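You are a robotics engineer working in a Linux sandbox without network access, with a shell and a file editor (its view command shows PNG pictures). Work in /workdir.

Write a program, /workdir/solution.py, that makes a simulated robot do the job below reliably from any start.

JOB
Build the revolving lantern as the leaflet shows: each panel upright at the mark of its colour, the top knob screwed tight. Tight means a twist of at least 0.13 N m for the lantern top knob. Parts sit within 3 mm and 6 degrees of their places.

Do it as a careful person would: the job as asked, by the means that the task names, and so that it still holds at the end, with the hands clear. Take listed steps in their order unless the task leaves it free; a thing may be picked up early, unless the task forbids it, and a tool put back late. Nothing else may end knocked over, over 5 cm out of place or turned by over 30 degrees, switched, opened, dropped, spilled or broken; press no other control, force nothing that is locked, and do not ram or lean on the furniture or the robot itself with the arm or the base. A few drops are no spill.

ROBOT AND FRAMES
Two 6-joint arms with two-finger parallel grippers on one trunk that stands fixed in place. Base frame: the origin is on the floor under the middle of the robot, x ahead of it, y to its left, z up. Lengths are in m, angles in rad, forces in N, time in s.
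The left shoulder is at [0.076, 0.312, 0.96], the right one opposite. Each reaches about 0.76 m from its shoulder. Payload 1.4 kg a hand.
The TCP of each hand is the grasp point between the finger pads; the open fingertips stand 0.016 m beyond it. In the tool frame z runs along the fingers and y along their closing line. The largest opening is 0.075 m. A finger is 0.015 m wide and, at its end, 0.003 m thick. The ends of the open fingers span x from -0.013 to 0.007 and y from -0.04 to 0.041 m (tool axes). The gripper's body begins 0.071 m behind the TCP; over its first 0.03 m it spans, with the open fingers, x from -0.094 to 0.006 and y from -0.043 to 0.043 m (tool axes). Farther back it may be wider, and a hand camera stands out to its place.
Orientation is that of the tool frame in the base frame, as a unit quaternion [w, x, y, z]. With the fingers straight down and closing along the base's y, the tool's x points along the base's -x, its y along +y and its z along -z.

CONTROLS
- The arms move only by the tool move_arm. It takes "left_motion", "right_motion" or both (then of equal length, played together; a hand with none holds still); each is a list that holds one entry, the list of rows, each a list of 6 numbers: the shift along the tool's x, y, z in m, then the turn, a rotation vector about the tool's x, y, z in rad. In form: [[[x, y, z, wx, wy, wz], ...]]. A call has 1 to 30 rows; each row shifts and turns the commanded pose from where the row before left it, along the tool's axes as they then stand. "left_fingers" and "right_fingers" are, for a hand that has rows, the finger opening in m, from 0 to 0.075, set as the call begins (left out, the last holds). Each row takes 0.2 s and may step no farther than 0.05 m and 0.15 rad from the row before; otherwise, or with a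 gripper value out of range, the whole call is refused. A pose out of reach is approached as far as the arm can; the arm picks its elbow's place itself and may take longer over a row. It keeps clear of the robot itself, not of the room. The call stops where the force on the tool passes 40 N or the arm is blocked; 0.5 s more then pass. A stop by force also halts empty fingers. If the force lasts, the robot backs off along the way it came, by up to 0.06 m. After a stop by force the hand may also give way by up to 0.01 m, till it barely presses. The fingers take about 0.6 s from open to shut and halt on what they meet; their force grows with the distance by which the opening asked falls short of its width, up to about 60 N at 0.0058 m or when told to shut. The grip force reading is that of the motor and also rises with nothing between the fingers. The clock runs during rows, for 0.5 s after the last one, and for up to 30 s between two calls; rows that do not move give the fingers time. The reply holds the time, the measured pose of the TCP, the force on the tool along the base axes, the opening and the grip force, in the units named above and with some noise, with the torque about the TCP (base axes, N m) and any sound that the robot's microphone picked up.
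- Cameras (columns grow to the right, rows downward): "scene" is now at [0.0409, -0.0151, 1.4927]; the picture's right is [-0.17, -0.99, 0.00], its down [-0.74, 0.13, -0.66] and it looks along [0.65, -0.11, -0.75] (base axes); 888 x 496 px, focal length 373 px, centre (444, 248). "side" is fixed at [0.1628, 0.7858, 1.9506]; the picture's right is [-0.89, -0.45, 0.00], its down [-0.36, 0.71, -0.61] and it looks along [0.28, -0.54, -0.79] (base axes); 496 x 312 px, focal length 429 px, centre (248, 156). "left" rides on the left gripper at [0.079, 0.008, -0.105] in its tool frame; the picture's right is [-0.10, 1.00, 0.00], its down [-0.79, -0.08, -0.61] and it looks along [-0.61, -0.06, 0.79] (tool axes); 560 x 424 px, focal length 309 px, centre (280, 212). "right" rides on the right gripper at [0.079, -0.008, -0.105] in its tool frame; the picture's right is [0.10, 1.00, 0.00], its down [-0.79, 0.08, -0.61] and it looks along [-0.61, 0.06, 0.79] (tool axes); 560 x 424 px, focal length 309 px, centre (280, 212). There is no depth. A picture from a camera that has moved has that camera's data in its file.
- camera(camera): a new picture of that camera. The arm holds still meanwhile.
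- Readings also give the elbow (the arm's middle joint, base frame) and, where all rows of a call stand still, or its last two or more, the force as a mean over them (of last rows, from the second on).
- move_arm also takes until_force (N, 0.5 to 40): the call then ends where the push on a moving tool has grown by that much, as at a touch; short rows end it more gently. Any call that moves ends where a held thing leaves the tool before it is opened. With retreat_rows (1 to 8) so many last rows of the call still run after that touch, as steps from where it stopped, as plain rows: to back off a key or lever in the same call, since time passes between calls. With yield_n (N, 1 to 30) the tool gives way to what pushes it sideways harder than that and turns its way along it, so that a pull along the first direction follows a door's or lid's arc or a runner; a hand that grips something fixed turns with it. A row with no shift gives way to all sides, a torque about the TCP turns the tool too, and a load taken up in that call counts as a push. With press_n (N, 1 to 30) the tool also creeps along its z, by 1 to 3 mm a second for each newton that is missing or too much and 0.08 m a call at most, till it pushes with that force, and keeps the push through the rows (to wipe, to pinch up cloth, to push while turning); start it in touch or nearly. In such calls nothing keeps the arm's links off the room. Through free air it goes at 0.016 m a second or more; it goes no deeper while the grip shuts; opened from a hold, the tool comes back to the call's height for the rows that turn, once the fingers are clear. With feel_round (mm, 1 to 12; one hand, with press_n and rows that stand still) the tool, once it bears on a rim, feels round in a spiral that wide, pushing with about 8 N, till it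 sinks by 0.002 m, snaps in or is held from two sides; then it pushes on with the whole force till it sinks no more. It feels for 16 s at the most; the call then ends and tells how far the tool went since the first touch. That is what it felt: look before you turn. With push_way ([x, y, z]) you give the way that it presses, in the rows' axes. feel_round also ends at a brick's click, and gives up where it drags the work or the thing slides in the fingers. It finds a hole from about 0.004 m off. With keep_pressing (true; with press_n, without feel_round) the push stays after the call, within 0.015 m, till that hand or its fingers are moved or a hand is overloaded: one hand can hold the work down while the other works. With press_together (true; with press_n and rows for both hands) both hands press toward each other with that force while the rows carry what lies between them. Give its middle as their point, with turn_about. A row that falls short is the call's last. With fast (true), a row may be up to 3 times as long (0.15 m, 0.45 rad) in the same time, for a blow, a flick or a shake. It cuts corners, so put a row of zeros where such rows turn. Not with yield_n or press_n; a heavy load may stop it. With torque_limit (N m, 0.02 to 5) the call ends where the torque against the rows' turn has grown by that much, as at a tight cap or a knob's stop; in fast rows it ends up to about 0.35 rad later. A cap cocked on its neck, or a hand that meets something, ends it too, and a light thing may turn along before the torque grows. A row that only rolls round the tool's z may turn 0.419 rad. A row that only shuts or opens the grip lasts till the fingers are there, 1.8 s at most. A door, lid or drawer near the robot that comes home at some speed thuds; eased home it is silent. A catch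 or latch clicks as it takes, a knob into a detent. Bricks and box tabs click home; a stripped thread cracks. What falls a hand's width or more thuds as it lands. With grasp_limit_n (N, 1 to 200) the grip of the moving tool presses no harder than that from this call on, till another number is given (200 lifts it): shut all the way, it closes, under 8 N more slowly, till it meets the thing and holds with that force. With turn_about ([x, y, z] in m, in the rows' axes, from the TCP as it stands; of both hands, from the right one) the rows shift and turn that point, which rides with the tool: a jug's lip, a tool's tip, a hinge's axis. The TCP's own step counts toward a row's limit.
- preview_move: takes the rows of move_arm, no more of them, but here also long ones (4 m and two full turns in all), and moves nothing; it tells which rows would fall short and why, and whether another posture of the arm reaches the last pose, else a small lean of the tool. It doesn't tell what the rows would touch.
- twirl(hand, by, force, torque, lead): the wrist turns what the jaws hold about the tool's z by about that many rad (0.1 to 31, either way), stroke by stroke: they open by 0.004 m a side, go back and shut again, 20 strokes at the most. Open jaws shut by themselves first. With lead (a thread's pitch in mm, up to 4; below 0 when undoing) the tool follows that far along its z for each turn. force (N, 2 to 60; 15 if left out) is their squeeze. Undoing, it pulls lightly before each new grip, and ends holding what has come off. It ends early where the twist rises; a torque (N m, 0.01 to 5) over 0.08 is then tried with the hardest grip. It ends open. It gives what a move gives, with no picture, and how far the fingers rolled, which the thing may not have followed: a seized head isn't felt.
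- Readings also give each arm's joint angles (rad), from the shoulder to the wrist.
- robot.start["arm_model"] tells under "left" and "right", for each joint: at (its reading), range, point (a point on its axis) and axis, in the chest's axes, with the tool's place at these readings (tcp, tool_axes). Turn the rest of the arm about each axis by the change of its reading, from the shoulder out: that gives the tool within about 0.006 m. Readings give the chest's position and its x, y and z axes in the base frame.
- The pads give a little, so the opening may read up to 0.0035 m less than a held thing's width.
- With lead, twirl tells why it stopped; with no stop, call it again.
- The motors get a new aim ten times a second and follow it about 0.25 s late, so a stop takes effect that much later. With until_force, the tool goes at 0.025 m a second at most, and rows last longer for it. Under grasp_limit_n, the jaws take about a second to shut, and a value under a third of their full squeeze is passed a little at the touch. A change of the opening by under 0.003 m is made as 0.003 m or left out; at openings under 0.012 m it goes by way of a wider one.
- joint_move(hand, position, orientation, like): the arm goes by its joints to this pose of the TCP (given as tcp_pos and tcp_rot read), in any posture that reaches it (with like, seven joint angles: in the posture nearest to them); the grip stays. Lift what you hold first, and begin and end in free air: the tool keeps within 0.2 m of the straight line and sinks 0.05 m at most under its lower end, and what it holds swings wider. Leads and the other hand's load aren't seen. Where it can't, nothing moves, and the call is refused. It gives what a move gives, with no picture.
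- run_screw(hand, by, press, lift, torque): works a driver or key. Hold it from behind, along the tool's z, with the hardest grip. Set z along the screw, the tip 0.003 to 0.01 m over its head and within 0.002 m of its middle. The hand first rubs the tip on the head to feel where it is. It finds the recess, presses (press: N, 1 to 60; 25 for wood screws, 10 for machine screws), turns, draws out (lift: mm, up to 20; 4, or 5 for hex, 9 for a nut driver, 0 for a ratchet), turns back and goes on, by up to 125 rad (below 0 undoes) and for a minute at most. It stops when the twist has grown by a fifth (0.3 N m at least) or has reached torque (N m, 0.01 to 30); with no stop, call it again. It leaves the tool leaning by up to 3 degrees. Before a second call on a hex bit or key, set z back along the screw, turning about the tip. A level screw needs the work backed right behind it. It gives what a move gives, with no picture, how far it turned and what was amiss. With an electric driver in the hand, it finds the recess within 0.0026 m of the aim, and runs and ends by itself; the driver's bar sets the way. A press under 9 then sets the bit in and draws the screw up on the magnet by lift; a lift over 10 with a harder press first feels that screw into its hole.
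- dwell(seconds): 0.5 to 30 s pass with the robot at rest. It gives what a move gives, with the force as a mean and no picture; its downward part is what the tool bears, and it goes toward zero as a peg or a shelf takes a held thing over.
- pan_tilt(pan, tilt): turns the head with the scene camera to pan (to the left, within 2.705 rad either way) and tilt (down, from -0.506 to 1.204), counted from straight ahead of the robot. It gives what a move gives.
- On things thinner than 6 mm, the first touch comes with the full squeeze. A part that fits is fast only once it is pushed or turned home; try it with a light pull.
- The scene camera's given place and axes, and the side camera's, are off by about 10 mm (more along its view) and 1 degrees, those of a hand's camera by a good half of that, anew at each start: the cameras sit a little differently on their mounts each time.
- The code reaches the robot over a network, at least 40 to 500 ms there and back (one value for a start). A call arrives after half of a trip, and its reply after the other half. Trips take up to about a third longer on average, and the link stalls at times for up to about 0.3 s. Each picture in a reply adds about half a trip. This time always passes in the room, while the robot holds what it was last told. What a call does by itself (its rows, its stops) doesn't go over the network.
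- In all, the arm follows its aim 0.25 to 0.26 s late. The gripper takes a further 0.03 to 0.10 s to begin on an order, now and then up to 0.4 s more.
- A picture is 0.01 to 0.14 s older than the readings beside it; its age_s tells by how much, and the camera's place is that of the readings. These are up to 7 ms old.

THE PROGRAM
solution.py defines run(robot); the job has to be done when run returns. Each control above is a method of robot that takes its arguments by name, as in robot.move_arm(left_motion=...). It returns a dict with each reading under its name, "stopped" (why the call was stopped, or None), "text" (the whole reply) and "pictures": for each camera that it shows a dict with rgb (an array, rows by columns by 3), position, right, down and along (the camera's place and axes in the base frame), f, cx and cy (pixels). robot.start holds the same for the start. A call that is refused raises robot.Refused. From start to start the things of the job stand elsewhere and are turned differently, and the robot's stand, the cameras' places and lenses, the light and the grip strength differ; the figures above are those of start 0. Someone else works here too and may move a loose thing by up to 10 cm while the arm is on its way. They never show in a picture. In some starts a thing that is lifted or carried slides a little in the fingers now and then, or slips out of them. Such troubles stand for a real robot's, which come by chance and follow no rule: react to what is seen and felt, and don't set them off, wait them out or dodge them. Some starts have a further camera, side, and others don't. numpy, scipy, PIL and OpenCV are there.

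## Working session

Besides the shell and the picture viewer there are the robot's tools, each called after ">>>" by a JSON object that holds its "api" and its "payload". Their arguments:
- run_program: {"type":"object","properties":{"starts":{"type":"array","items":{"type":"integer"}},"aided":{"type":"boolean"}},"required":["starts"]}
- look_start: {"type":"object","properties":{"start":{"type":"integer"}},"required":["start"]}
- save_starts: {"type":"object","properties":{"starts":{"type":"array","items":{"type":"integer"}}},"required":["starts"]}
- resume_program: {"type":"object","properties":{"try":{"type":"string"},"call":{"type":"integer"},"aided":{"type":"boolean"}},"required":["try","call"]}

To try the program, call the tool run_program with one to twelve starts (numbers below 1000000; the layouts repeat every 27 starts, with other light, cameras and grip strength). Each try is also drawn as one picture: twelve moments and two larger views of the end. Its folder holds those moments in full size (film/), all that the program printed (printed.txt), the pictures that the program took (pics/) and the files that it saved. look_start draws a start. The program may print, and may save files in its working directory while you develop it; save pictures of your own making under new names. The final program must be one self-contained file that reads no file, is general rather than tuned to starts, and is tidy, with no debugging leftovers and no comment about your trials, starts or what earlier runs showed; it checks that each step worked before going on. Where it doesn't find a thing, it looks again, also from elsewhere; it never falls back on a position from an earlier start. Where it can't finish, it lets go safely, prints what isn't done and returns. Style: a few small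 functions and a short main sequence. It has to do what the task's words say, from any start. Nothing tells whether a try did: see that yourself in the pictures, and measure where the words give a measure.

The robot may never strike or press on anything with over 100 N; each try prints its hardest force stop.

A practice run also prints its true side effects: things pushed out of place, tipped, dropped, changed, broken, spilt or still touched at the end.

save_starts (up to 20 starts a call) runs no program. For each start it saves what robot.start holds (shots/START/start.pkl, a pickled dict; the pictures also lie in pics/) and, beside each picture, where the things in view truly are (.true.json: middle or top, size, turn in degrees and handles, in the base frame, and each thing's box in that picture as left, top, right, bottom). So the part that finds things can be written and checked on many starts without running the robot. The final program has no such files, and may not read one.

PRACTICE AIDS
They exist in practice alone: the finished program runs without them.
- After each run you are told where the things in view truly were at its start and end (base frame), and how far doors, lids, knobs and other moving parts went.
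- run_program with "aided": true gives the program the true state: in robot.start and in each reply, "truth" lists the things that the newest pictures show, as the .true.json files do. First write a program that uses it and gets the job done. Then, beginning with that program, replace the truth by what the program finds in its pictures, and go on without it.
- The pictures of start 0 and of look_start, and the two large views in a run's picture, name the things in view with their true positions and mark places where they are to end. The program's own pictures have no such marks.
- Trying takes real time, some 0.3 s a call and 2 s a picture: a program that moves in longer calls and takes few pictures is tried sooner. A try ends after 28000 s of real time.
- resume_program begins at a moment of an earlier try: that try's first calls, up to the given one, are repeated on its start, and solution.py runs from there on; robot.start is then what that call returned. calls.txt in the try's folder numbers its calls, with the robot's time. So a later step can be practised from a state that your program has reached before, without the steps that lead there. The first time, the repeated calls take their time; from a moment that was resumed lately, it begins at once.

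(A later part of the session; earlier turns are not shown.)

```bash
cd /workdir; cat src/p6_cell.py
```

```text
# ---------------------------------------------------------------- the workplace

STANDING, LYING = np.eye(3)[None], rz(degrees(0, 360, 30)) @ ry(-np.pi / 2)
TURNS = {"base": rz(degrees(0, 90, 10)), "stand": rz(degrees(0, 180, 10)), "rack": rz(degrees(0, 180, 10)),
         "leaflet": rz(degrees(-20, 21, 10)), "roof": rz(degrees(0, 90, 10)), "drum": STANDING, "light": STANDING,
         "knob": np.vstack([LYING, STANDING])}
HOLDERS = ("base", "stand", "rack")
TABLE_TOP = np.array([[0.2, -0.62], [0.98, 0.62]])
WIDE, NEAR = (40, 20, 10, 5, 2.5, 2), (14, 7, 3.5, 2, 2)
LOOSE = {"post": (0.2, 0.2, 0.2, 0.7, 0.7, 0.7), "panel": (0.5, 0.5, 0.2, 2, 0.2, 0.5)}


def kind(part):
    return "panel" if part.name in MARKS else part.name.split()[0]


def rattle(block):
    """The plays of the parts that stand loosely in a block."""
    return [Play([part], part.pose, LOOSE[kind(part)]) for part in block.children if block.name != "base"]


def unhidden(eyes, points, hiders):
    """Per eye, which share of the points it sees past the hiders."""
    return np.array([(cast(hiders, eye, unit(points - eye))[0] > norm(points - eye)).mean() for eye in eyes])


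class Cell:
    """The robot and what it knows of the things on the table."""

    def __init__(self, robot):
        self.robot, self.arms = robot, [Arm(robot, name) for name in SIDE]
        self.things, self.homes, self.lost, self.tints, self.head_error = {}, {}, [], {}, np.eye(4)
        self.random, self.table_edge = np.random.default_rng(0), TABLE_TOP[0, 0]

    def world(self):
        return list(dict.fromkeys([*self.things.values(), *(body for arm in self.arms for body in arm.bodies())]))

    def loose(self):
        """The things that rest on the table itself."""
        return [body for body in self.things.values() if not body.parent and body.name != "leaflet"]

    def apart_from(self, body):
        return [other for other in self.things.values() if other not in body.family()]

    def obstacles(self, arm, *more):
        """All that the arm has to keep clear of; the other arm gets a wide berth."""
        own, other = arm.bodies(), self.other_arm(arm)
        berth = skin([other.hand, *other.links[1:]]) + 0.018 * np.vstack([np.eye(3), -np.eye(3)])[:, None]
        return cKDTree(np.vstack([skin([body for body in self.world() if body not in own]), *berth, *more]))

    def other_arm(self, arm):
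        return self.arms[arm is self.arms[0]]

    def nearest_arm(self, body):
        return min(self.arms, key=lambda arm: norm(arm.root - body.middle))

    def view(self, arm=None):
        """A new picture from the arm's camera, or from the head's."""
        name = arm.name if arm else "scene"
        picture = self.robot.camera(camera=name)["pictures"][name]
        pose = arm.pose @ arm.mount if arm else self.head_error @ camera_pose(picture)
        view = View(picture, pose, self.tints.get(name))
        self.tints[name] = view.table_tint
        return view

    def travel(self, arm, goal, margin=0.015, **options):
        route = arm.route(goal, self.obstacles(arm), margin)
        if route is None:
            raise Trouble(f"the {arm.name} arm finds no free way")
        arm.pass_through(route, **options)

    def make_room(self, arm=None):
        """Park the arms, but for this one."""
        for other in self.random.permutation(self.arms):
            if other is not arm and np.abs(other.q - other.parking).max() > 0.15:
                self.travel(other, chain(other.root, other.parking)[-1], 0.025)

    def vantages(self, arm, point, near, far, margin, *more):
        """Poses of the tool, clear of things, from which its camera sees the point."""
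        uniform, count = self.random.uniform, 12000
        ways = unit(self.random.normal(size=(count, 3)) * [1, 1, 0] + UP * uniform(0.3, 2, (count, 1)))
        R = rz(heading(ways)) @ ry(np.pi + np.arccos(ways[:, 2])) @ rz(uniform(-np.pi, np.pi, count)) @ ry(0.39)
        T = frame(R, point + ways * uniform(near, far, (count, 1)) - R @ arm.mount[:3, 3])
        T = T[(arm.leeway(T) > 0.1) & (norm(T[:, :2, 3] - arm.root[:2]) > 0.2) & (T[:, 0, 3] > 0.18)]
        obstacles, free = self.obstacles(arm, *more), T[:0]
        for batch in np.array_split(T, len(T) // 150 + 1):
            if len(batch) and len(free) < 25:
                free = np.vstack([free, batch[arm.clearance(joints(arm.root, batch), obstacles, margin) >= margin]])
        return free

    def refit(self, view, body, spread=(15, 15, 1.5, 0.5, 0.5, 15), reaches=WIDE[1:]):
        """Fit a thing on the table to the view. The match, or None if it is not about where it was."""
        before = [(part, part.local) for part in body.family()]
        match = fit([view], [on_table(body, spread)], self.world(), reaches)
        if rattle(body):
            match = fit([view], [on_table(body, (3, 3, 1.5, 0.5, 0.5, 3)), *rattle(body)], self.world(), (12, 6, 3, 2))
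        self.share = match.share(*body.family())  # dev
        if match.share(*body.family()) > (0.3 if body.name == "knob" else 0.5) and match.count(*body.family()) > 12:
            return match
        for part, local in before:
            part.local = local
        return None

    def search(self, view, body, reach):
        """Put a thing where the view shows it best, within this reach of where it was. True if it fits there."""
        before = body.pose
        turns = np.vstack([TURNS.get(body.name, LYING), LYING[:12 * (body.name in ("light", "drum"))]])
        if body.name in HOLDERS:
            turns = rz(heading(before[:3, 0]) + degrees(-40, 41, 10))
        corners = np.clip(body.middle[:2] + [[-reach], [reach]], *TABLE_TOP)
        if search(view, body, self.world(), turns, *corners) < 0.3:
            body.pose = before
        return body.pose is not before


# ---------------------------------------------------------------- finding things

def tell_panels(cell, view, rack):
    scores = []
    for panel in rack.children:
        others = [body for body in cell.world() + rack.family() if body is not panel]
        scores.append({colour: view.agreement([Body(colour, SHAPES[colour], panel.pose)], others, [colour])[0]
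                       for colour in MARKS})
    order = max(itertools.permutations(MARKS), key=lambda order: sum(s[c] for s, c in zip(scores, order)))
    for panel, colour in zip(rack.children, order):
        panel.name, panel.shape = colour, SHAPES[colour]


def tell_marks(cell, view, base):
    """Turn the base's model by quarters till its marks have the colours that the picture shows."""
    others = [body for body in cell.world() if body is not base]
    base.pose = max(base.pose @ frame(rz(degrees(0, 360, 90))), key=lambda T: view.agreement(
        [Body("base", base.shape, T)], others, ["yellow", "green", "blue"])[0])


def discover(cell, view):
    """Find what is not yet known of the kit, anywhere on the table; a block is found with the parts in it."""
    for name in [name for name in TURNS if name not in cell.things]:
        body = Body(name, SHAPES[name])
        for k in range(4):
            if name == "stand":
                Body(f"post {k + 1}", SHAPES["post"], frame(p=((k - 1.5) * 48 * MM, 0, 10 * MM)), body)
            if name == "rack":
                Body("panel", SHAPES["other"], frame(p=(0, (k - 1.5) * 50 * MM, 6 * MM)), body)
        if search(view, body, cell.world() + body.children, TURNS[name], *TABLE_TOP) > 0.3:
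            if name == "rack":
                tell_panels(cell, view, body)
            if name == "base":
                tell_marks(cell, view, body)
            cell.things.update({part.name: part for part in body.family()})


def find_table_edge(view):
    """How far ahead the table begins."""
    x, y = np.mgrid[0.1:0.5:0.002, -0.4:0.4:0.01]
    table = view.read(view.looks, np.dstack([x, y, 0 * x + TABLE]), M["table"]) > 0.5
    table = cv2.morphologyEx(table.astype(np.uint8), cv2.MORPH_OPEN, np.ones((7, 1)))
    return np.median(x[table.argmax(0), 0]) + 0.012


def close_views(cell, body, elevation=0.8):
    """Pictures of a thing from close by, taken with a free hand, each from another side."""
    arms = sorted((arm for arm in cell.arms if not arm.held), key=lambda arm: norm(arm.root - body.middle))
    for attempt, arm in enumerate([arms[0], arms[0], arms[-1]]):
        cell.make_room(arm)
        poses = cell.vantages(arm, body.middle, 0.22 + 0.04 * attempt, 0.36 + 0.06 * attempt, 0.04)
        if len(poses):
            eyes = (poses @ arm.mount)[:, :3, 3]
            cost = np.abs(unit(eyes - body.middle)[:, 2] - elevation) + norm(eyes - body.middle)
            cost += (-0.1 if attempt else 0.1) * norm(joints(arm.root, poses) - arm.q)
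            cost -= 3 * unhidden(eyes, apply(body.pose, body.shape.corners[::3]), cell.apart_from(body))
            cell.travel(arm, poses[cost.argmin()], 0.03, fingers=0.075, rest=1)
            yield cell.view(arm)


def wide_views(cell):
    """Pictures of the whole table: from the head, and then from each free hand, high up."""
    cell.make_room()
    yield cell.view()
    for arm, y in itertools.product(cell.arms, (0.3, -0.05)):
        poses = cell.vantages(arm, np.array([0.52, y * SIDE[arm.name], TABLE]), 0.4, 0.55, 0.05)
        poses = poses[poses[:, 2, 3] > TABLE + 0.23]
        if len(poses) and not arm.held:
            cell.make_room(arm)
            cell.travel(arm, poses[(poses @ arm.mount)[:, 2, 2].argmin()], 0.04, fingers=0.075, rest=1)
            yield cell.view(arm)


def inspect(cell, body):
    """Find a thing round where it was, from close by. True if it is found."""
    for view in close_views(cell, body):
        before = body.pose
        found = cell.search(view, body, 0.12) and cell.refit(view, body) or cell.refit(view, body)
        print(" inspect", body.name, bool(found), round(cell.share, 2), show(gap(before, body.pose)))  # dev
        debug(cell, view, f"inspect {body.name}")  # dev
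        if found:
            body.pose = resting(body.shape, body.pose[:3, :3], body.middle)
            return True
        body.pose = before
    return False


def find_again(cell, body):
    """Find a thing that may have moved: round where it was, else anywhere on the table."""
    if not (inspect(cell, body) or any(cell.search(view, body, 1.5) and inspect(cell, body) for view in wide_views(cell))):
        raise Trouble(f"the {body.name} is nowhere to be seen")


def look_over(cell):
    """See from the head whether all is where it was, and have a close look at what is not."""
    cell.make_room()
    view, moved = cell.view(), []
    for body in cell.loose():
        before = body.pose
        match = fit([view], [on_table(body, (3, 3, 1, 0.3, 0.3, 2))], cell.world(), (5, 3, 2))
        shift, body.pose = norm(body.pose[:3, 3] - before[:3, 3]), before
        if match.count(*body.family()) > 4 and (match.share(*body.family()) < 0.3 or shift > 0.015):
            moved.append(body)
        print(f" [{body.name} {match.share(*body.family()):.2f}/{match.count(*body.family()):.0f} {shift * 1e3:.0f}]", end="")  # dev
    print()  # dev
    debug(cell, view, "look over")  # dev
    for body in moved:
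        find_again(cell, body)


# ---------------------------------------------------------------- getting ready

def solve_calibration(cell, shots, mounts):
    """The base's pose, and per arm the joints' offsets and the camera's shift, that make all pictures agree."""
    hands, angles, seen, weights = map(np.array, zip(*shots))
    roots, guess = np.array([arm.root for arm in cell.arms]), cell.things["base"].pose

    def unpack(x):
        base = frame(rz(heading(guess[:3, 0]) + x[-1]), [*guess[:2, 3] + x[-3:-1], TABLE])
        return base, *x[:-3].reshape(2, 2, 6)

    def misses(x):
        base, offsets, shifts = unpack(x)
        placed = np.array([mount for mount, _ in mounts]) @ nudge(shifts)
        cameras = chain(roots[hands], angles + offsets[hands])[-1] @ placed[hands]
        return np.concatenate([np.ravel(offsets / [0.01, 0.02, 0.02, 0.03, 0.02, 0.07]),
                               *(weight @ shift for (_, weight), shift in zip(mounts, shifts)),
                               np.einsum("nij,nj->ni", weights, gap(cameras @ seen, base)).ravel()])

    result = least_squares(misses, np.zeros(27), loss="soft_l1", f_scale=2, x_scale=0.01)
    return np.abs(result.fun).max(), *unpack(result.x)


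def whitener(information, floor):
    """The matrix that turns a miss into standard deviations; floor (mm, degrees) is what a fit can't do better than."""
    covariance = 0.25 * np.linalg.inv(information + np.eye(6)) + np.diag(np.repeat(np.multiply(floor, [MM, DEG]), 3) ** 2)
    return np.linalg.cholesky(np.linalg.inv(covariance)).T


def find_mount(arm, view):
    """Where the camera truly sits on the hand, by the fingers in its picture, and how well that is known."""
    play = Play([view], view.pose, (4, 4, 9, 0.4, 0.4, 0.4))
    match = fit([view], [play], arm.bodies(), (30, 15, 8, 4, 2.5), fixed=arm.fingers)
    prior = np.diag((play.spread * np.repeat([MM, DEG], 3)) ** -2)
    return inverse(arm.pose) @ view.pose, whitener(match.information + prior / 4, (0.3, 0.02))


def varied(arm, poses, count):
    """So many of the poses, as unlike each other as can be, in an order that keeps the way short."""
    q = joints(arm.root, poses) * [2, 2, 2, 1, 1, 0.6]
    chosen, tour = [np.argmin(norm(joints(arm.root, poses) - arm.q))], []
    while len(chosen) < count:
        chosen.append(np.argmax(norm(q[:, None] - q[chosen]).min(1)))
    while chosen:
        tour.append(chosen.pop(np.argmin(norm(q[chosen] - q[tour[-1]])) if tour else 0))
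    return poses[tour]


def calibrate(cell):
    """Look at the base from several sides with each hand, to learn how the readings differ from the truth."""
    base, shots = cell.things["base"], []
    mounts = [(arm.mount, np.eye(6) * 100) for arm in cell.arms]
    for k, arm in enumerate(cell.arms):
        cell.make_room(arm)
        for n, pose in enumerate(varied(arm, cell.vantages(arm, base.pose[:3, 3] + 0.04 * UP, 0.26, 0.44, 0.055), 5)):
            cell.travel(arm, pose, 0.045, fingers=0.075, rest=1)
            view, before = cell.view(arm), base.middle
            if n == 0:
                mounts[k] = find_mount(arm, view)
                arm.mount = mounts[k][0]
            match = cell.refit(view, base, (25, 25, 25, 4, 4, 5), WIDE)
            debug(cell, view, "calibrate")  # dev
            if not match or norm(base.middle - before) > 0.045:
                raise Trouble("the base is not to be seen where it was")
            to_middle = np.kron(np.eye(2), base.pose[:3, :3])
            to_middle[:3, 3:] = np.cross(base.pose[:3, :3].T, base.middle - base.pose[:3, 3]).T
            weight = whitener(to_middle.T @ match.information @ to_middle, (1, 0.15))
            shots.append((k, arm.q - arm.offsets, inverse(view.pose) @ base.pose, weight))
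            worst, pose, offsets, shifts = solve_calibration(cell, shots, mounts)
            if worst > 7:
                raise Trouble("the pictures of the base contradict each other")
            base.pose = pose
            for one, offset, shift, (mount, _) in zip(cell.arms, offsets, shifts, mounts):
                one.offsets, one.mount = offset, mount @ nudge(shift)
                one.stand_at(one.reading)
    print("calibration", worst.round(1), [(arm.offsets / DEG).round(1) for arm in cell.arms], base.pose[:3, 3], heading(base.pose[:3, 0]) / DEG)  # dev


def calibrate_head(cell, bodies):
    """Learn how the head's camera truly sits, by bodies whose places are known."""
    cell.make_room()
    view = cell.view()
    before = view.pose
    for _ in range(2):
        fit([view], [Play([view], view.pose, (10, 10, 15, 1, 1, 1))], cell.world(), WIDE[1:], fixed=bodies)
    cell.head_error = view.pose @ inverse(before) @ cell.head_error
    print("head", show(gap(before, view.pose)))  # dev
    return view


def raise_arms(cell):
    """Swing the arms up and aside, and turn the head to the table."""
    for arm in cell.arms:
        raised = np.minimum(arm.q + [0, -0.2, 0, 0.05, 0, 0], HIGHEST - 0.06)
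        arm.pass_through([arm.q, raised, arm.parking])
    cell.robot.pan_tilt(pan=0, tilt=1.0)


def discover_all(cell, names):
    """Look the table over, from more and more places, till these things are found."""
    for view in wide_views(cell):
        discover(cell, view)
        debug(cell, view, "survey")  # dev
        if names <= cell.things.keys():
            return
    raise Trouble(f"not to be seen: {', '.join(names - cell.things.keys())}")


def survey(cell):
    """Find the kit, and calibrate the arms and the cameras by it."""
    cell.things = {}
    discover_all(cell, {"base"})
    calibrate(cell)
    calibrate_head(cell, [cell.things["base"]])
    cell.things = {"base": cell.things["base"]}
    discover_all(cell, TURNS.keys() - {"leaflet"})
    for body in cell.loose()[1:]:
        find_again(cell, body)
    cell.homes = {body: (body.parent, body.local) for body in cell.things.values()}
    view = calibrate_head(cell, [body for body in cell.things.values() if body.name != "leaflet"])
    cell.table_edge = find_table_edge(view)
```

```bash
cd /workdir; cat src/p7_handling.py
```

```text
# ---------------------------------------------------------------- taking and putting

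# How a part is held: at which points (the best first), how wide it is there, how far beyond the TCP the point lies
# (all in mm), along which lines the fingers may close, with what force, how far off level and how slanted (degrees).
Grip = namedtuple("Grip", "points width depth lines force tilts slants", defaults=[(0,), range(-50, 76, 5)])
ROUND = rz(degrees(0, 360, 15))[:, :, 1]
GRIPS = {
    "base": Grip([(0, 0, 168), (0, 0, 179)], 5.8, 6, ROUND, 200),
    "light": Grip([(0, 0, 14)], 30, 11, ROUND, 25),
    "drum": Grip([(0, 0, 63.5)], 15.8, 9, ROUND, 30),
    "post": Grip([(0, 0, z) for z in (117, 105, 127)], 18, 2, ROUND[::6], 200),
    "panel": Grip([(x, 0, 111) for x in (0, -15, 15, -30, 30)], 4.1, 3, ROUND[::12], 200, (0, -4, 4, -7.5, 7.5)),
    "roof": Grip([(0, 0, 20)], 23.8, 9, ROUND, 200),
    "knob": Grip([(0, 0, 10)], 25.2, 10, ROUND, 200),
    "tip": Grip([(0, 0, 144)], 30, 11, ROUND[::12], 10),
}
# Grips that only serve to bring a part nearer.
ASKEW = rx(np.add.outer(degrees(0, 360, 90), degrees(-15, 16, 15)).ravel())[:, :, 1]
KNOB_ASKEW = Grip([(0, 0, 13)], 29, 10, ASKEW, 200)
KNOB_AT_A_STRETCH = Grip([(3, 0, 12)], 29, 13, rx(degrees(0, 360, 10))[:, :, 1], 200, (0, -8, 8, -16, 16), range(45, 60))
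ROOF_BARS = [Grip([R @ (x, 0, 9) for x in (-27, 27)], 24, 13, rz(degrees(-20, 21, 10))[:, :, 1] @ R.T, 200)
             for R in rz(degrees(0, 360, 90))]
BACK = frame(p=(0, 0, -0.05))
Plan = namedtuple("Plan", "arm part grip grasp goal lift drop")


def grasps(part, grip):
    """Poses of the tool, in the part's frame, with the fingers at various slants, and their ranks."""
    T, tilts = part.pose, np.array(grip.tilts)
    lines = grip.lines @ T[:3, :3].T
    R = rz(heading(lines[np.abs(lines[:, 2]) < 0.2]) - np.pi / 2) @ rx(tilts * DEG)[:, None]
    R = R[:, :, None] @ ry(np.pi - np.array(grip.slants) * DEG)
    points = apply(T, np.array(grip.points) * MM)
    poses = inverse(T) @ frame(R, points[:, None, None, None] - R[..., 2] * grip.depth * MM)
    point, tilt = np.indices(poses.shape[:4])[:2].reshape(2, -1)
    return poses.reshape(-1, 4, 4), point + np.abs(tilts[tilt])


def between_pads(part, T):
    """A part's poses in the hand once the fingers have shut: a panel lies flat to the pads, midway between them."""
    if kind(part) != "panel":
        return T
    T = frame(turn(np.cross(T[..., :3, 1] * np.sign(T[..., 1, 1:2]), [0, 1, 0]))) @ T
    return shifted(T, -T[..., :3, 3] * [0, 1, 0])


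def stations(T, rise):
    """The tool's poses at a place, on the way back along the fingers and on the way straight up."""
    return np.stack([T, T @ frame(p=BACK[:3, 3] / 2), T @ BACK, shifted(T, rise / 2 * UP), shifted(T, rise * UP)], -3)


def slant(T):
    """How far the fingers are from pointing straight down."""
    return np.pi - lean(T)


def options(cell, part, grip, goals, lift, drop):
    """The ways of moving a part that are in reach, the easiest first: arm, grasp, goal and the tool's pose there."""
    holders, found = [arm for arm in cell.arms if arm.held is part], []
    held, rank = (inverse(part.local)[None], np.zeros(1)) if holders else grasps(part, grip)
    for arm in holders or [arm for arm in cell.arms if not arm.held]:
        leeway = np.ones(1) if holders else arm.leeway(stations(part.pose @ held, lift)).min(-1)
        near = np.flatnonzero(leeway > 0.01)
        if len(near) and len(goals):
            put = goals[:, None] @ inverse(between_pads(part, inverse(held[near])))
            leeway = np.minimum(leeway[near], arm.leeway(stations(put, drop)).min(-1))
            cost = 0.15 / (np.clip(leeway, 0, 0.5) + 0.1) + 0.3 * slant(put) + 0.06 * rank[near]
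            found += [(cost[i, j], arm, held[near[j]], goals[i], put[i, j]) for i, j in np.argwhere(leeway > 0.01)]
    return [option[1:] for option in sorted(found, key=lambda option: option[0])]


def plan_move(cell, part, goals, lift, drop, grip=None):
    """A way to take the part and put it at one of the goals that is in reach and clear of things, or None."""
    grip = grip or GRIPS[kind(part)]
    width, known = grip.width * MM, {}
    carried = [body for arm in cell.arms for body in arm.hand.family()]
    others = cKDTree(skin([body for body in cell.apart_from(part) if body not in carried]))
    own = cKDTree(skin(part.family()))

    def room(arm, T, rise, opening, obstacles, slack):
        key = arm, opening, obstacles, (T.round(3) + 0.0).tobytes()
        if key not in known:
            arm.spread_fingers(opening)
            q = joints(arm.root, stations(T, rise))
            known[key] = arm.clearance(q[:1], obstacles, 0.01, slack, False)[0]
            if known[key] >= 0.006:
                known[key] = arm.clearance(q[:5 if rise else 3], obstacles, 0.01, slack, False).min()
            arm.spread_fingers(arm.width)
        return known[key]

    def can_take(arm, T, margin):
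        return (room(arm, T, 0, width + 0.022, others, 0.004) >= margin
                and room(arm, T, 0, width + 0.022, own, 0.008) >= margin)

    reachable = options(cell, part, grip, goals, lift, drop)
    for margin in (0.01, 0.006):
        for arm, grasp, goal, put in reachable:
            if ((arm.held or can_take(arm, part.pose @ grasp, margin))
                    and room(arm, put, drop, width + 0.008, others, 0.005) >= margin):
                return Plan(arm, part, grip, grasp, goal, lift, drop)
    return None


def reach_for(cell, plan):
    """Look at the part from close by and, if it is where the plan has it, put the open fingers round it."""
    arm, part = plan.arm, plan.part
    cell.make_room(arm)
    planned, thing = part.pose @ plan.grasp, part.parent or part
    cell.travel(arm, planned @ BACK, fingers=plan.grip.width * MM + 0.022, rest=1)
    view = cell.view(arm)
    seen = cell.refit(view, thing)
    change = gap(planned, part.pose @ plan.grasp)
    print(" reach", part.name, arm.name, "tilt", round(slant(planned) / DEG), "change", show(change), round(cell.share, 2))  # dev
    debug(cell, view, f"reach {part.name}")  # dev
    if not seen or norm(change[:3]) > 0.018 or norm(change[3:]) > 12 * DEG:
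        find_again(cell, thing)
        raise Trouble(f"the {part.name} is not where it was")
    arm.line(part.pose @ plan.grasp @ frame(p=(0, 0, -0.025)))
    arm.settle(part.pose @ plan.grasp, 1.5 * MM, planned[:3, 2])


def pick(cell, plan):
    """Take the part and lift it."""
    arm, part, grip = plan.arm, plan.part, plan.grip
    reach_for(cell, plan)
    arm.set_fingers(0, grip.force)
    if not max(0.4 * grip.width, grip.width - 8) < arm.width / MM < 1.1 * grip.width + 2:
        let_go(arm, 0.022)
        raise Lost(part, "was not between the fingers")
    arm.take(part)
    part.local = between_pads(part, shifted(inverse(plan.grasp), (part.local @ plan.grasp)[:3, 3] * [1, 0, 1]))
    arm.rise(plan.lift + 0.002)


def let_go(arm, extra=0.008, parent=None):
    """Open the fingers and draw the hand back along them."""
    arm.give(parent)
    arm.set_fingers(arm.width + extra + 0.002)
    arm.line(arm.pose @ BACK)


def set_down(cell, plan):
    """Carry the held part to its goal on the table, and see how it has come to rest."""
    arm, at = plan.arm, plan.goal @ inverse(plan.part.local)
    cell.travel(arm, shifted(at, plan.drop * UP))
    arm.settle(shifted(at, 0.005 * UP), 2 * MM)
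    arm.line(shifted(at, -0.003 * UP), 0.004)
    let_go(arm, 0.012)
    find_again(cell, plan.part)


# ---------------------------------------------------------------- fitting a part to the lantern

LEANS = turn(np.array([(a, b, 0) for a in (0, -1, 1) for b in (0, -1, 1)]) * 3.5 * DEG)


def put_at(things, poses):
    for thing, pose in zip(things, poses):
        thing.pose = pose


def posts_of(base):
    return [part for part in base.children if kind(part) == "post"]


def leaning(base):
    return [post for post in posts_of(base) if lean(post.local) > 2.2 * DEG]


def see_posts(cell, views):
    """Fit the lantern's posts to the views: each stands upright, or leans as far as its hole lets it."""
    for post in posts_of(cell.things["base"]):
        before, tries = post.local, []
        for n, R in enumerate(LEANS):
            post.local = frame(R, before[:3, 3])
            spread = 1.5 if n else 0.4
            match = fit(views, [Play([post], post.pose, (0.01, 0.01, 0.01, spread, spread, 1))], cell.world(), (8, 4, 2))
            tries.append((match.share(post) - (0.09 if n else 0), post.local))
            if n == 0 and (match.share(post) > 0.85 or match.count(post) < 40):
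                break
        post.local = frame(max(tries, key=lambda item: item[0])[1][:3, :3], before[:3, 3])
        if post not in leaning(post.parent):
            post.local = frame(p=before[:3, 3])


class Fitting:
    """One hand leads a part down onto its seat in the lantern while the other hand's camera watches."""

    def __init__(self, cell, plan):
        self.cell, self.arm, self.part, self.base = cell, plan.arm, plan.part, cell.things["base"]
        self.watcher = cell.other_arm(plan.arm)
        self.seat, self.top, self.watching = inverse(self.base.pose) @ plan.goal, plan.drop, None

    def tool(self, height, aside=(0, 0)):
        """The tool's pose that holds the part so high over its seat."""
        return self.base.pose @ self.seat @ frame(p=(*aside, height)) @ inverse(self.part.local)

    def miss(self):
        return gap(self.base.pose @ self.seat, self.part.pose)

    def watch(self, height):
        """Bring the watcher to where it sees the part's foot at this height, across the other camera's line of sight."""
        cell, watcher, at = self.cell, self.watcher, self.tool(height)
        foot, corners = at @ self.part.local, self.part.shape.corners
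        swept = [self.arm.skin_at(T) for T in stations(self.tool(0), self.top)]
        poses = cell.vantages(watcher, foot[:3, 3], 0.22, 0.4, 0.035, *swept)
        if not len(poses):
            raise Trouble("there is no place to watch from")
        eyes = (poses @ watcher.mount)[:, :3, 3] - foot[:3, 3]
        hand = [Body("hand", body.shape, at @ body.local) for body in self.arm.fingers + self.arm.knuckles]
        apart = heading(eyes) - heading((at @ self.arm.mount)[:3, 3] - foot[:3, 3])
        cost = (3 if kind(self.part) == "panel" else 1.2) * np.cos(apart) ** 2 + 0.8 * unit(eyes)[:, 2] ** 2
        cost += 4 * norm(eyes) + 0.15 * norm(joints(watcher.root, poses) - watcher.q)
        cost -= 2 * unhidden(eyes + foot[:3, 3], apply(foot, corners[corners[:, 2] < 3 * MM]), cell.apart_from(self.part) + hand)
        cell.travel(watcher, poses[cost.argmin()], 0.025, fingers=0.075, rest=1)
        view, before = cell.view(watcher), self.base.middle
        debug(cell, view, "watch")  # dev
        if not cell.refit(view, self.base) or norm(self.base.middle - before) > 0.025:
            find_again(cell, self.base)
            raise Trouble("the lantern is not where it was")
        self.watching = view.pose

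    def fit_views(self, views):
        """Fit the lantern and the part to both views, from several guesses, and keep what fits best."""
        things, tries = [self.base, self.part, views[1]], []
        pivot, spread = (self.arm.pose, (3, 1, 3, 2, 3, 2)) if self.arm.held else (self.part.pose, (2, 2, 4, 2, 2, 2))
        if self.arm.held and kind(self.part) == "panel":
            self.part.local, spread = between_pads(self.part, self.part.local), (3, 0.15, 3, 0.15, 3, 0.15)
        first = [thing.pose for thing in things]
        for reaches, swing in (NEAR, 0), (NEAR[2:], 0), (WIDE, 0), (NEAR, 6), (NEAR, -6):
            put_at(things, first)
            self.part.pose = pivot @ frame(ry(swing * DEG)) @ inverse(pivot) @ self.part.pose
            plays = [Play([self.base, views[1]], frame(p=self.base.middle), (6, 6, 3, 0.5, 0.5, 1)),
                     on_table(self.base, (2, 2, 0.5, 0.2, 0.2, 1.5)), Play([self.part], pivot, spread)]
            match = fit(views, plays, self.cell.world(), reaches)
            score = match.share(self.part) + match.share(*self.base.family()) - 0.03 * (len(tries) > 1)
            tries.append((score, match, [thing.pose for thing in things]))
            score, match, poses = max(tries, key=lambda item: item[0])
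            if len(tries) > 1 and match.share(self.part) > 0.82 and match.share(*self.base.family()) > 0.65:
                break
        put_at(things, poses)
        return match

    def sight(self):
        """See with both cameras where the lantern stands and how the part lies; tell how much of the part is seen."""
        views = [self.cell.view(self.arm), self.cell.view(self.watcher)]
        views[1].pose = self.watching
        before = self.part.local, self.base.pose  # dev
        match = self.fit_views(views)
        self.watching = views[1].pose
        see_posts(self.cell, views)
        print("  sight", round(match.share(*self.base.family()), 2), round(match.share(self.part), 2), "slid", show(gap(inverse(before[0]), inverse(self.part.local))), "base", show(gap(before[1], self.base.pose))[:3], "miss", show(self.miss()), [float(round(lean(b.local) / DEG, 1)) for b in leaning(self.base)])  # dev
        debug(self.cell, views, f"sight {self.part.name}")  # dev
        if match.share(*self.base.family()) < 0.4:
            raise Trouble("the lantern is not where it was")
        if self.arm.held and leaning(self.base):
            raise Trouble("a post leans")
        return match.share(self.part)

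    def align(self, height):
        for _ in range(4):
            self.arm.settle(self.tool(height), 1.5 * MM, tries=2)
            if self.sight() < 0.3:
                raise Trouble(f"the {self.part.name} is not to be seen in the fingers")
            if norm(self.miss()[:2]) < 2 * MM and norm(self.miss()[3:]) < 1.2 * DEG:
                return

    def poke(self, height, aside):
        """Feel down past the rim at this height, and stop as soon as the part is pushed aside. True if it got past."""
        self.arm.settle(self.tool(height + 4 * MM, aside), 0.8 * MM, tries=5)
        start, through = self.miss(), max(height - 4.5 * MM, 2.6 * MM)
        for depth in (1, 3.5, 6, 8.5):
            self.arm.line(self.tool(height - depth * MM, aside), 0.003)
            miss = self.miss()
            if miss[2] < through or norm(miss[:2] - start[:2]) > 2.5 * MM:
                break
        print("  poke", round(height * 1e3), show(start)[:3], depth, show(miss))  # dev
        return miss[2] < through

    def enter(self, height):
        """Get the part past the rim at this height; where it lands on the rim, lift it and try a little aside."""
        for n in range(8):
            if n % 2 == 0:
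                self.align(height + 7 * MM)
            if self.poke(height, 0.35 * MM * np.sqrt(n) * rz(2.4 * n)[:2, 0]):
                return
        raise Trouble(f"the {self.part.name} does not go in")

    def wiggle(self, height):
        """Press toward this height while circling, which frees a part that has wedged."""
        self.arm.follow([self.tool(height, 2 * MM * R[:2, 0]) for R in rz(degrees(0, 361, 60))] + [self.tool(height)], 0.005)

    def lower(self, height):
        """Lead the part down in short steps, as long as it follows."""
        step = 0.008
        while self.miss()[2] > height + 3 * MM:
            top = self.miss()[2]
            aim = max(top - step, height - 3 * MM)
            self.arm.line(self.tool(aim), 0.005)
            step = min(1.5 * step, 0.02)
            if self.miss()[2] > max((top + aim) / 2, height + 3 * MM):
                self.wiggle(self.miss()[2] - 0.008)
                print("  wiggled", round(aim * 1e3), show(self.miss()))  # dev
                step = 0.008
                if self.miss()[2] > top - 2.5 * MM:
                    return

    def lead_in(self, rims):
        """Bring the held part over the lantern and down past its rims onto its seat; failing that, back up."""
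        self.watch(rims[0])
        self.cell.travel(self.arm, self.tool(self.top), 0.012)
        try:
            self.sight()
            if self.top > rims[0] + 0.03:
                self.align(self.top - 0.012)
            for rim in rims:
                self.enter(rim)
            if rims[-1] > 0.05:
                self.lower(rims[-1] - 0.025)
                self.sight()
            self.lower(0)
            if self.miss()[2] > 4 * MM:
                self.sight()
                self.lower(0)
            print("  down", show(self.miss()))  # dev
            if self.miss()[2] > 6 * MM:
                raise Trouble(f"the {self.part.name} sticks")
        except Trouble:
            self.arm.rise(max(self.top - self.miss()[2], 0))
            raise

    def release(self):
        """Let go of the part, and check that it sits on its seat."""
        self.arm.line(self.tool(self.miss()[2] - 0.005), 0.005)
        let_go(self.arm, parent=self.base)
        self.part.local = self.seat @ frame(p=max(self.miss()[2], 0) * UP)
        seen, miss = self.sight(), self.miss()
        if seen < 0.35 or norm(miss[:2]) > 3 * MM or miss[2] > 3.5 * MM or norm(miss[3:5]) > 5 * DEG:
            raise Lost(self.part, "does not sit right")
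        if kind(self.part) != "post" or self.part not in leaning(self.base):
            self.part.local = self.seat
```

```bash
cd /workdir; cat src/p8_job.py src/p9_main.py
```

```text
# ---------------------------------------------------------------- making things ready for a step

# A step of the leaflet: the part, its seats on the base (all alike), how far it is lifted from where it rests,
# how high over its seat it is clear of the lantern, and at which heights it meets a rim on its way down.
Step = namedtuple("Step", "name seats lift clear rims")
SPIN, QUARTERS = rz(degrees(0, 360, 15)), rz(degrees(0, 360, 90))
KNOB_LOOSE, KNOB_HOME = 0.174, 0.168
BEST_SPOT, BEST_HEADING = np.array([0.36, -0.02]), -5 * DEG


def free_poses(cell, thing, poses, margin):
    """Those of the poses at which the thing is on the table and clear of all else."""
    carried = [body for arm in cell.arms for body in arm.hand.family()]
    others = cKDTree(skin([body for body in cell.apart_from(thing) if body not in carried]))
    points = apply(inverse(thing.pose), skin(thing.family()))
    points = points[np.unique(np.round(points / 0.008), axis=0, return_index=True)[1]]
    inset = np.clip(np.ptp(points[:, :2], axis=0).max() / 2, 0.035, 0.06)
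    return (T for T in poses if apply(T, thing.shape.middle)[0] > cell.table_edge + inset
            and np.isinf(others.query(apply(T, points), distance_upper_bound=margin)[0]).all())


def way_between(A, B, lift):
    """Poses on the straight way from A to B, so much higher."""
    d = gap(A, B)
    return shifted(A @ nudge(np.linspace(0, 1, int(norm(d[:3]) / 0.01 + norm(d[3:]) / 0.15) + 2)[:, None] * d), lift * UP)


def carry_lantern(cell, plan):
    """Take the lantern by its rod, move it straight to the goal and see where it has got to."""
    arm, at = plan.arm, plan.goal @ plan.grasp
    try:
        pick(cell, plan)
        arm.line(shifted(at, plan.lift * UP), 0.01)
    finally:
        if arm.held:
            arm.rise(at[2, 3] - 0.002 - arm.pose[2, 3])
            let_go(arm, 0.02)
        plan.part.pose = resting(plan.part.shape, upright(plan.part.pose)[:3, :3], plan.part.middle)
    find_again(cell, plan.part)


def awkwardness(cell, T):
    """How ill a pose of the lantern suits the arms."""
    reach = np.min([norm(T[..., :2, 3] - arm.root[:2]) for arm in cell.arms], axis=0)
    askew = np.abs(wrap(heading(T[..., :3, 0]) - BEST_HEADING, np.pi / 2))
    return 0.5 * norm(T[..., :2, 3] - BEST_SPOT) + 0.25 * askew + 3 * np.maximum(reach - 0.385, 0)


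def place_lantern(cell, gain=0.05):
    """Move the lantern by its rod to where the hands get at it from all sides, if that is better by so much."""
    base = cell.things["base"]
    now = heading(base.pose[:3, 0])
    spots = np.mgrid[0.3:0.5:0.01, -0.16:0.2:0.015, TABLE:1].reshape(3, -1).T
    poses = frame(rz(now - wrap(now - BEST_HEADING, np.pi / 2) + np.array([0, -8, 8]) * DEG)[:, None], spots).reshape(-1, 4, 4)
    cost = awkwardness(cell, poses)
    order = [i for i in np.argsort(cost) if cost[i] < awkwardness(cell, base.pose) - gain]
    for pose, lift in itertools.product(itertools.islice(free_poses(cell, base, poses[order], 0.012), 40), (0.01, 0.045)):
        way = way_between(base.pose, pose, lift)[1:]
        plan = len(list(free_poses(cell, base, way, 0.006))) == len(way) and plan_move(cell, base, pose[None], lift, lift)
        if plan:
            print("shift", show(gap(base.pose, pose)), lift)  # dev
            carry_lantern(cell, plan)
            return True
    return False


def straighten_posts(cell):
    """Pinch the top of each leaning post toward where it should be, which lets it fall upright again."""
    base = cell.things["base"]
    for post in leaning(base):
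        R = max(QUARTERS, key=lambda R: R[:, 1] @ post.local[:3, 2])
        across = R[:, 0] * (R[:, 0] @ post.local[:3, 2]) * 0.144
        tip = Body("tip", post.shape, frame(R, post.local[:3, 3] + across), base)
        base.children.remove(tip)
        plan = plan_move(cell, tip, tip.pose[None], 0, 0)
        if not plan:
            raise Trouble("a leaning post is out of reach")
        reach_for(cell, plan)
        plan.arm.set_fingers(0.016, plan.grip.force)
        let_go(plan.arm, 0.02)
        post.local = frame(p=post.local[:3, 3])


def rests(cell, part, arm):
    """Free spots for the part on the table, near the arm and out of the lantern's way."""
    spots = np.mgrid[0.3:0.54:0.03, -0.5:0.51:0.04].reshape(2, -1).T
    spots = spots[np.minimum(norm(spots - cell.things["base"].middle[:2]), norm(spots - BEST_SPOT)) > 0.18]
    spots = spots[np.abs(norm(spots - arm.root[:2]) - 0.36) < 0.1]
    room = cKDTree(skin(cell.apart_from(part))[:, :2]).query(spots)[0]
    spots = spots[np.argsort(0.1 * norm(spots - BEST_SPOT) - np.minimum(room, 0.12))]
    free = free_poses(cell, part, [resting(part.shape, np.eye(3), spot) for spot in spots], 0.025)
    return [T[:2, 3] for T in itertools.islice(free, 14)]


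def regrasp(cell, part):
    """Put a part down where it is easier to take: standing if it can be stood up, else with its top toward the robot."""
    ways = [(rz(degrees(-90, 91, 15)) @ ry(-np.pi / 2), None)]
    if kind(part) in ("light", "drum", "roof", "knob"):
        ways[:0] = (SPIN[::2], None), (SPIN[::2] @ ry(-20 * DEG), None)
    if kind(part) == "knob":
        ways += (ways[-1][0], KNOB_ASKEW), (LYING, None), (LYING, KNOB_ASKEW), (LYING, KNOB_AT_A_STRETCH)
    if kind(part) == "roof":
        ways += [(SPIN[::2], grip) for grip in ROOF_BARS]
    spot = cell.things["base"].middle[:2] if norm(cell.things["base"].middle[:2] - BEST_SPOT) < 0.12 else BEST_SPOT
    areas = [rests(cell, part, arm) for arm in sorted(cell.arms, key=lambda arm: norm(arm.root[:2] - spot))]
    for (turns, grip), spots in itertools.product(ways, areas):
        goals = np.array([resting(part.shape, R, spot) for spot in spots for R in turns])
        plan = plan_move(cell, part, goals, 0.02, 0.025, grip=grip)
        if plan:
            print("regrasp", part.name, plan.arm.name, round(slant(part.pose @ plan.grasp) / DEG), round(slant(plan.goal @ plan.grasp) / DEG), "lean", round(lean(plan.goal) / DEG), plan.goal[:2, 3].round(2), bool(grip))  # dev
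            if not plan.arm.held:
                pick(cell, plan)
            set_down(cell, plan)
            return True
    return False


def stand_knob(cell):
    """Stand the knob up while the lantern is low and not yet in the way, since it has to be taken from straight above."""
    knob = cell.things["knob"]
    return lean(knob.pose) > 30 * DEG and regrasp(cell, knob)


def shows_in(cell, part, holder, local, spread):
    """Whether a close look shows the part about at this place in a holder; if so, it is noted to be there."""
    part.attach(holder)
    for view in itertools.islice(close_views(cell, part, 0.6), 2):
        part.local = local
        cell.refit(view, holder)
        match = fit([view], [Play([part], part.pose, spread)], cell.world(), NEAR)
        print(" shows in", part.name, holder.name, round(match.share(part), 2), round(match.count(part)), show(gap(local, part.local)))  # dev
        debug(cell, view, f"shows in {part.name}")  # dev
        if match.share(part) > 0.55 and match.count(part) > 12:
            return True
    return False


def recover(cell, step):
    """Find a lost part: in the lantern, in the block that it came from, or somewhere on the table."""
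    part, base = cell.things[step.name], cell.things["base"]
    last, (holder, home) = part.pose, cell.homes[part]
    seat = min(step.seats, key=lambda T: norm(gap(base.pose @ T, last)[3:]))
    if norm((base.pose @ seat - last)[:2, 3]) < 0.03 and shows_in(cell, part, base, seat, (1, 1, 8, 2, 2, 2)):
        return
    if holder and shows_in(cell, part, holder, home, (1, 1, 4, 2, 2, 2)):
        return
    part.attach(None)
    part.pose = resting(part.shape, last[:3, :3], apply(last, part.shape.middle))
    find_again(cell, part)


def make_ready(cell):
    """Look the table over, and put things where the next steps need them."""
    for step in leaflet():
        if cell.things[step.name] in cell.lost:
            recover(cell, step)
            cell.lost.remove(cell.things[step.name])
    look_over(cell)
    straighten_posts(cell)
    for _ in range(6):
        if any(arm.held for arm in cell.arms) or not (stand_knob(cell) or place_lantern(cell)):
            return


# ---------------------------------------------------------------- the job

def leaflet():
    """The steps in their order."""
    yield Step("light", frame(SPIN, (0, -0.026, 0.018)), 0.02, 0.005, [0.004])
    yield Step("drum", frame(SPIN, (0, 0, 0.062)), 0.02, 0.118, [0.064])
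    for k, R in enumerate(QUARTERS):
        yield Step(f"post {k + 1}", frame(QUARTERS, R @ (0.056, 0.056, 0.010)), 0.02, 0.012, [0.011])
    for colour in ("green", "yellow", "blue", "red"):
        seats = frame(QUARTERS[MARKS[colour]]) @ frame(QUARTERS[1::2], (0.056, 0, 0.0235))
        yield Step(colour, seats, 0.026, 0.135, [0.1345, 0.1195])
    yield Step("roof", frame(QUARTERS, (0, 0, 0.144)), 0.02, 0.036, [0.035, 0.014])
    yield Step("knob", frame(SPIN, (0, 0, KNOB_LOOSE)), 0.02, 0.008, [0.0055])


def sits(cell, step):
    """Whether the step's part is known to sit on its seat."""
    part = cell.things[step.name]
    miss = gap(min(step.seats, key=lambda T: norm(gap(T, part.local)[3:])), part.local)
    return part.parent is cell.things["base"] and max(norm(miss[:2]), miss[2]) < 3 * MM and norm(miss[3:5]) < 4 * DEG


def try_step(cell, step):
    part, base = cell.things[step.name], cell.things["base"]
    make_ready(cell)
    if sits(cell, step):
        return True
    lift = step.clear + 0.01 if part.parent is base else step.lift
    plan = plan_move(cell, part, base.pose @ step.seats, lift, step.clear + 0.02)
    if not plan:
        if not regrasp(cell, part):
            raise Trouble(f"the {part.name} is out of reach")
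        return False
    if not plan.arm.held:
        pick(cell, plan)
    fitting = Fitting(cell, plan)
    fitting.lead_in(step.rims)
    fitting.release()
    return True
# ---------------------------------------------------------------- screwing the knob tight

# The twist that has to be read (N m): the 0.13 that is asked, the wrist's own friction, and a margin.
TIGHT = 0.3


def arc_round(cell, arm):
    """The longest run of upright poses of the tool round the knob that is in reach, clockwise."""
    poses = frame(rz(degrees(0, 360, 7.5)) @ ry(np.pi), apply(cell.things["base"].pose, 0.189 * UP))
    poses = poses[arm.leeway(poses) > 0.07]
    if len(poses) < 3:
        raise Trouble("the knob is out of reach from above")
    poses = poses[np.argsort(joints(arm.root, poses)[:, 5])]
    return max(np.split(poses, np.flatnonzero(norm(gap(poses[:-1], poses[1:])) > 9 * DEG) + 1), key=len)[:31]


def knob_gap(cell, arm):
    """See from the hand where the lantern stands, and tell how far the knob still has to go down."""
    base, knob, view = cell.things["base"], cell.things["knob"], cell.view(arm)
    if not cell.refit(view, base, (6, 6, 1.5, 0.5, 0.5, 15)):
        raise Trouble("the lantern is not where it was")
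    fit([view], [Play([knob], knob.pose, (0.2, 0.2, 4, 0.2, 0.2, 0.01))], cell.world(), (8, 4, 2, 2))
    print("  knob", round(cell.share, 2), round(knob.local[2, 3] * 1e3, 1), base.pose[:2, 3], round(heading(base.pose[:3, 0]) / DEG, 1))  # dev
    debug(cell, view, "knob gap")  # dev
    knob.local = frame(p=np.clip(knob.local[2, 3], KNOB_HOME, KNOB_LOOSE) * UP)
    return knob.local[2, 3] - KNOB_HOME


def grip_knob(cell, arm, force):
    """Turn the open hand back, and shut it on the knob. Tell the arc ahead."""
    arc = arc_round(cell, arm)
    arm.follow(arc[norm(gap(arm.pose, arc)).argmin()::-1], 0.035)
    knob_gap(cell, arm)
    arc = arc_round(cell, arm)
    arm.settle(arc[0], 1.5 * MM, tries=2)
    arm.set_fingers(0, force)
    if not 0.019 < arm.width < 0.029:
        raise Lost(cell.things["knob"], "is not on the rod")
    return arc


def stroke(cell, arm):
    """Turn the knob as far as the wrist goes, pressing lightly. True if the twist grew before that."""
    arc = grip_knob(cell, arm, 30)
    try:
        arm.follow(shifted(arc[1:], -0.008 * UP), 0.035, torque_limit=0.15)
    except Stopped:
        return True
    finally:
        print("  stroke", len(arc), arm.twist, show(gap(cell.things["base"].pose, arm.pose))[:3])  # dev
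        arm.set_fingers(0.047)
    return False


def last_twist(cell, arm):
    """Press the lantern down by its knob and twist on in small steps till it is tight. Tell the most that was read."""
    start, most = grip_knob(cell, arm, 200)[0], 0
    for angle in np.arange(0.015, 0.2, 0.015):
        arm.line(shifted(start @ frame(rz(angle)), -0.014 * UP), 0.004, rest=2)
        most = max(most, arm.twist)
        print("  twist", round(angle, 3), arm.twist, round(gap(arm.reading, arm.aim)[5], 3))  # dev
        if most > TIGHT + 0.05:
            break
    arm.line(start @ frame(rz(angle)), 0.007, fingers=0.047, rest=2)
    return most


def tighten(cell, step):
    """Screw the knob down, stroke by stroke, till it is seen to be home and felt to be tight."""
    if not try_step(cell, step):
        return False
    arm, knob = cell.nearest_arm(cell.things["base"]), cell.things["knob"]
    reach_for(cell, Plan(arm, knob, GRIPS["knob"], inverse(knob.pose) @ arc_round(cell, arm)[0], None, 0, 0))
    try:
        for _ in range(16):
            stiff = stroke(cell, arm)
            if knob_gap(cell, arm) < (1.5 if stiff else 0.3) * MM and last_twist(cell, arm) > TIGHT:
                return True
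        raise Trouble("the knob does not get tight")
    finally:
        arm.set_fingers(0.047)
        arm.line(arm.pose @ BACK)


# ---------------------------------------------------------------- the main sequence

def persist(cell, action, *details, tries=8):
    """Repeat an action till it tells that it is done, as long as there are tries left."""
    for _ in range(tries):
        try:
            if action(cell, *details) is not False:
                return True
        except (Trouble, cell.robot.Refused) as trouble:
            print(f"Trying again: {trouble}.")
            if isinstance(trouble, Lost):
                cell.lost.append(trouble.part)
    return False


def stand_clear(cell):
    """Put what a hand still holds back in its block or on a free spot, and park the arms."""
    for arm in [arm for arm in cell.arms if arm.held]:
        part, (holder, home) = arm.held, cell.homes[arm.held]
        turns = SPIN @ upright(part.pose)[:3, :3]
        goals = holder.pose @ home @ frame(QUARTERS[::2]) if holder else np.array(
            [resting(part.shape, R, spot) for spot in rests(cell, part, arm) for R in turns])
        plan = plan_move(cell, part, goals, 0, 0.03)
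        if not plan:
            raise Trouble(f"there is no place to put the {part.name}")
        set_down(cell, plan)
    cell.make_room()


def run(robot):
    cell, steps = Cell(robot), list(leaflet())
    tasks = {"finding the kit": (survey,), **{f"fitting {step.name}": (try_step, step) for step in steps},
             "tightening the knob": (tighten, steps[-1])}
    persist(cell, raise_arms)
    undone = list(itertools.dropwhile(lambda name: persist(cell, *tasks[name]), tasks))
    if not persist(cell, stand_clear, tries=4):
        undone.append("getting the hands clear")
    print(f"Not done: {', '.join(undone)}." if undone else "The lantern is built and its knob is tight.")
```

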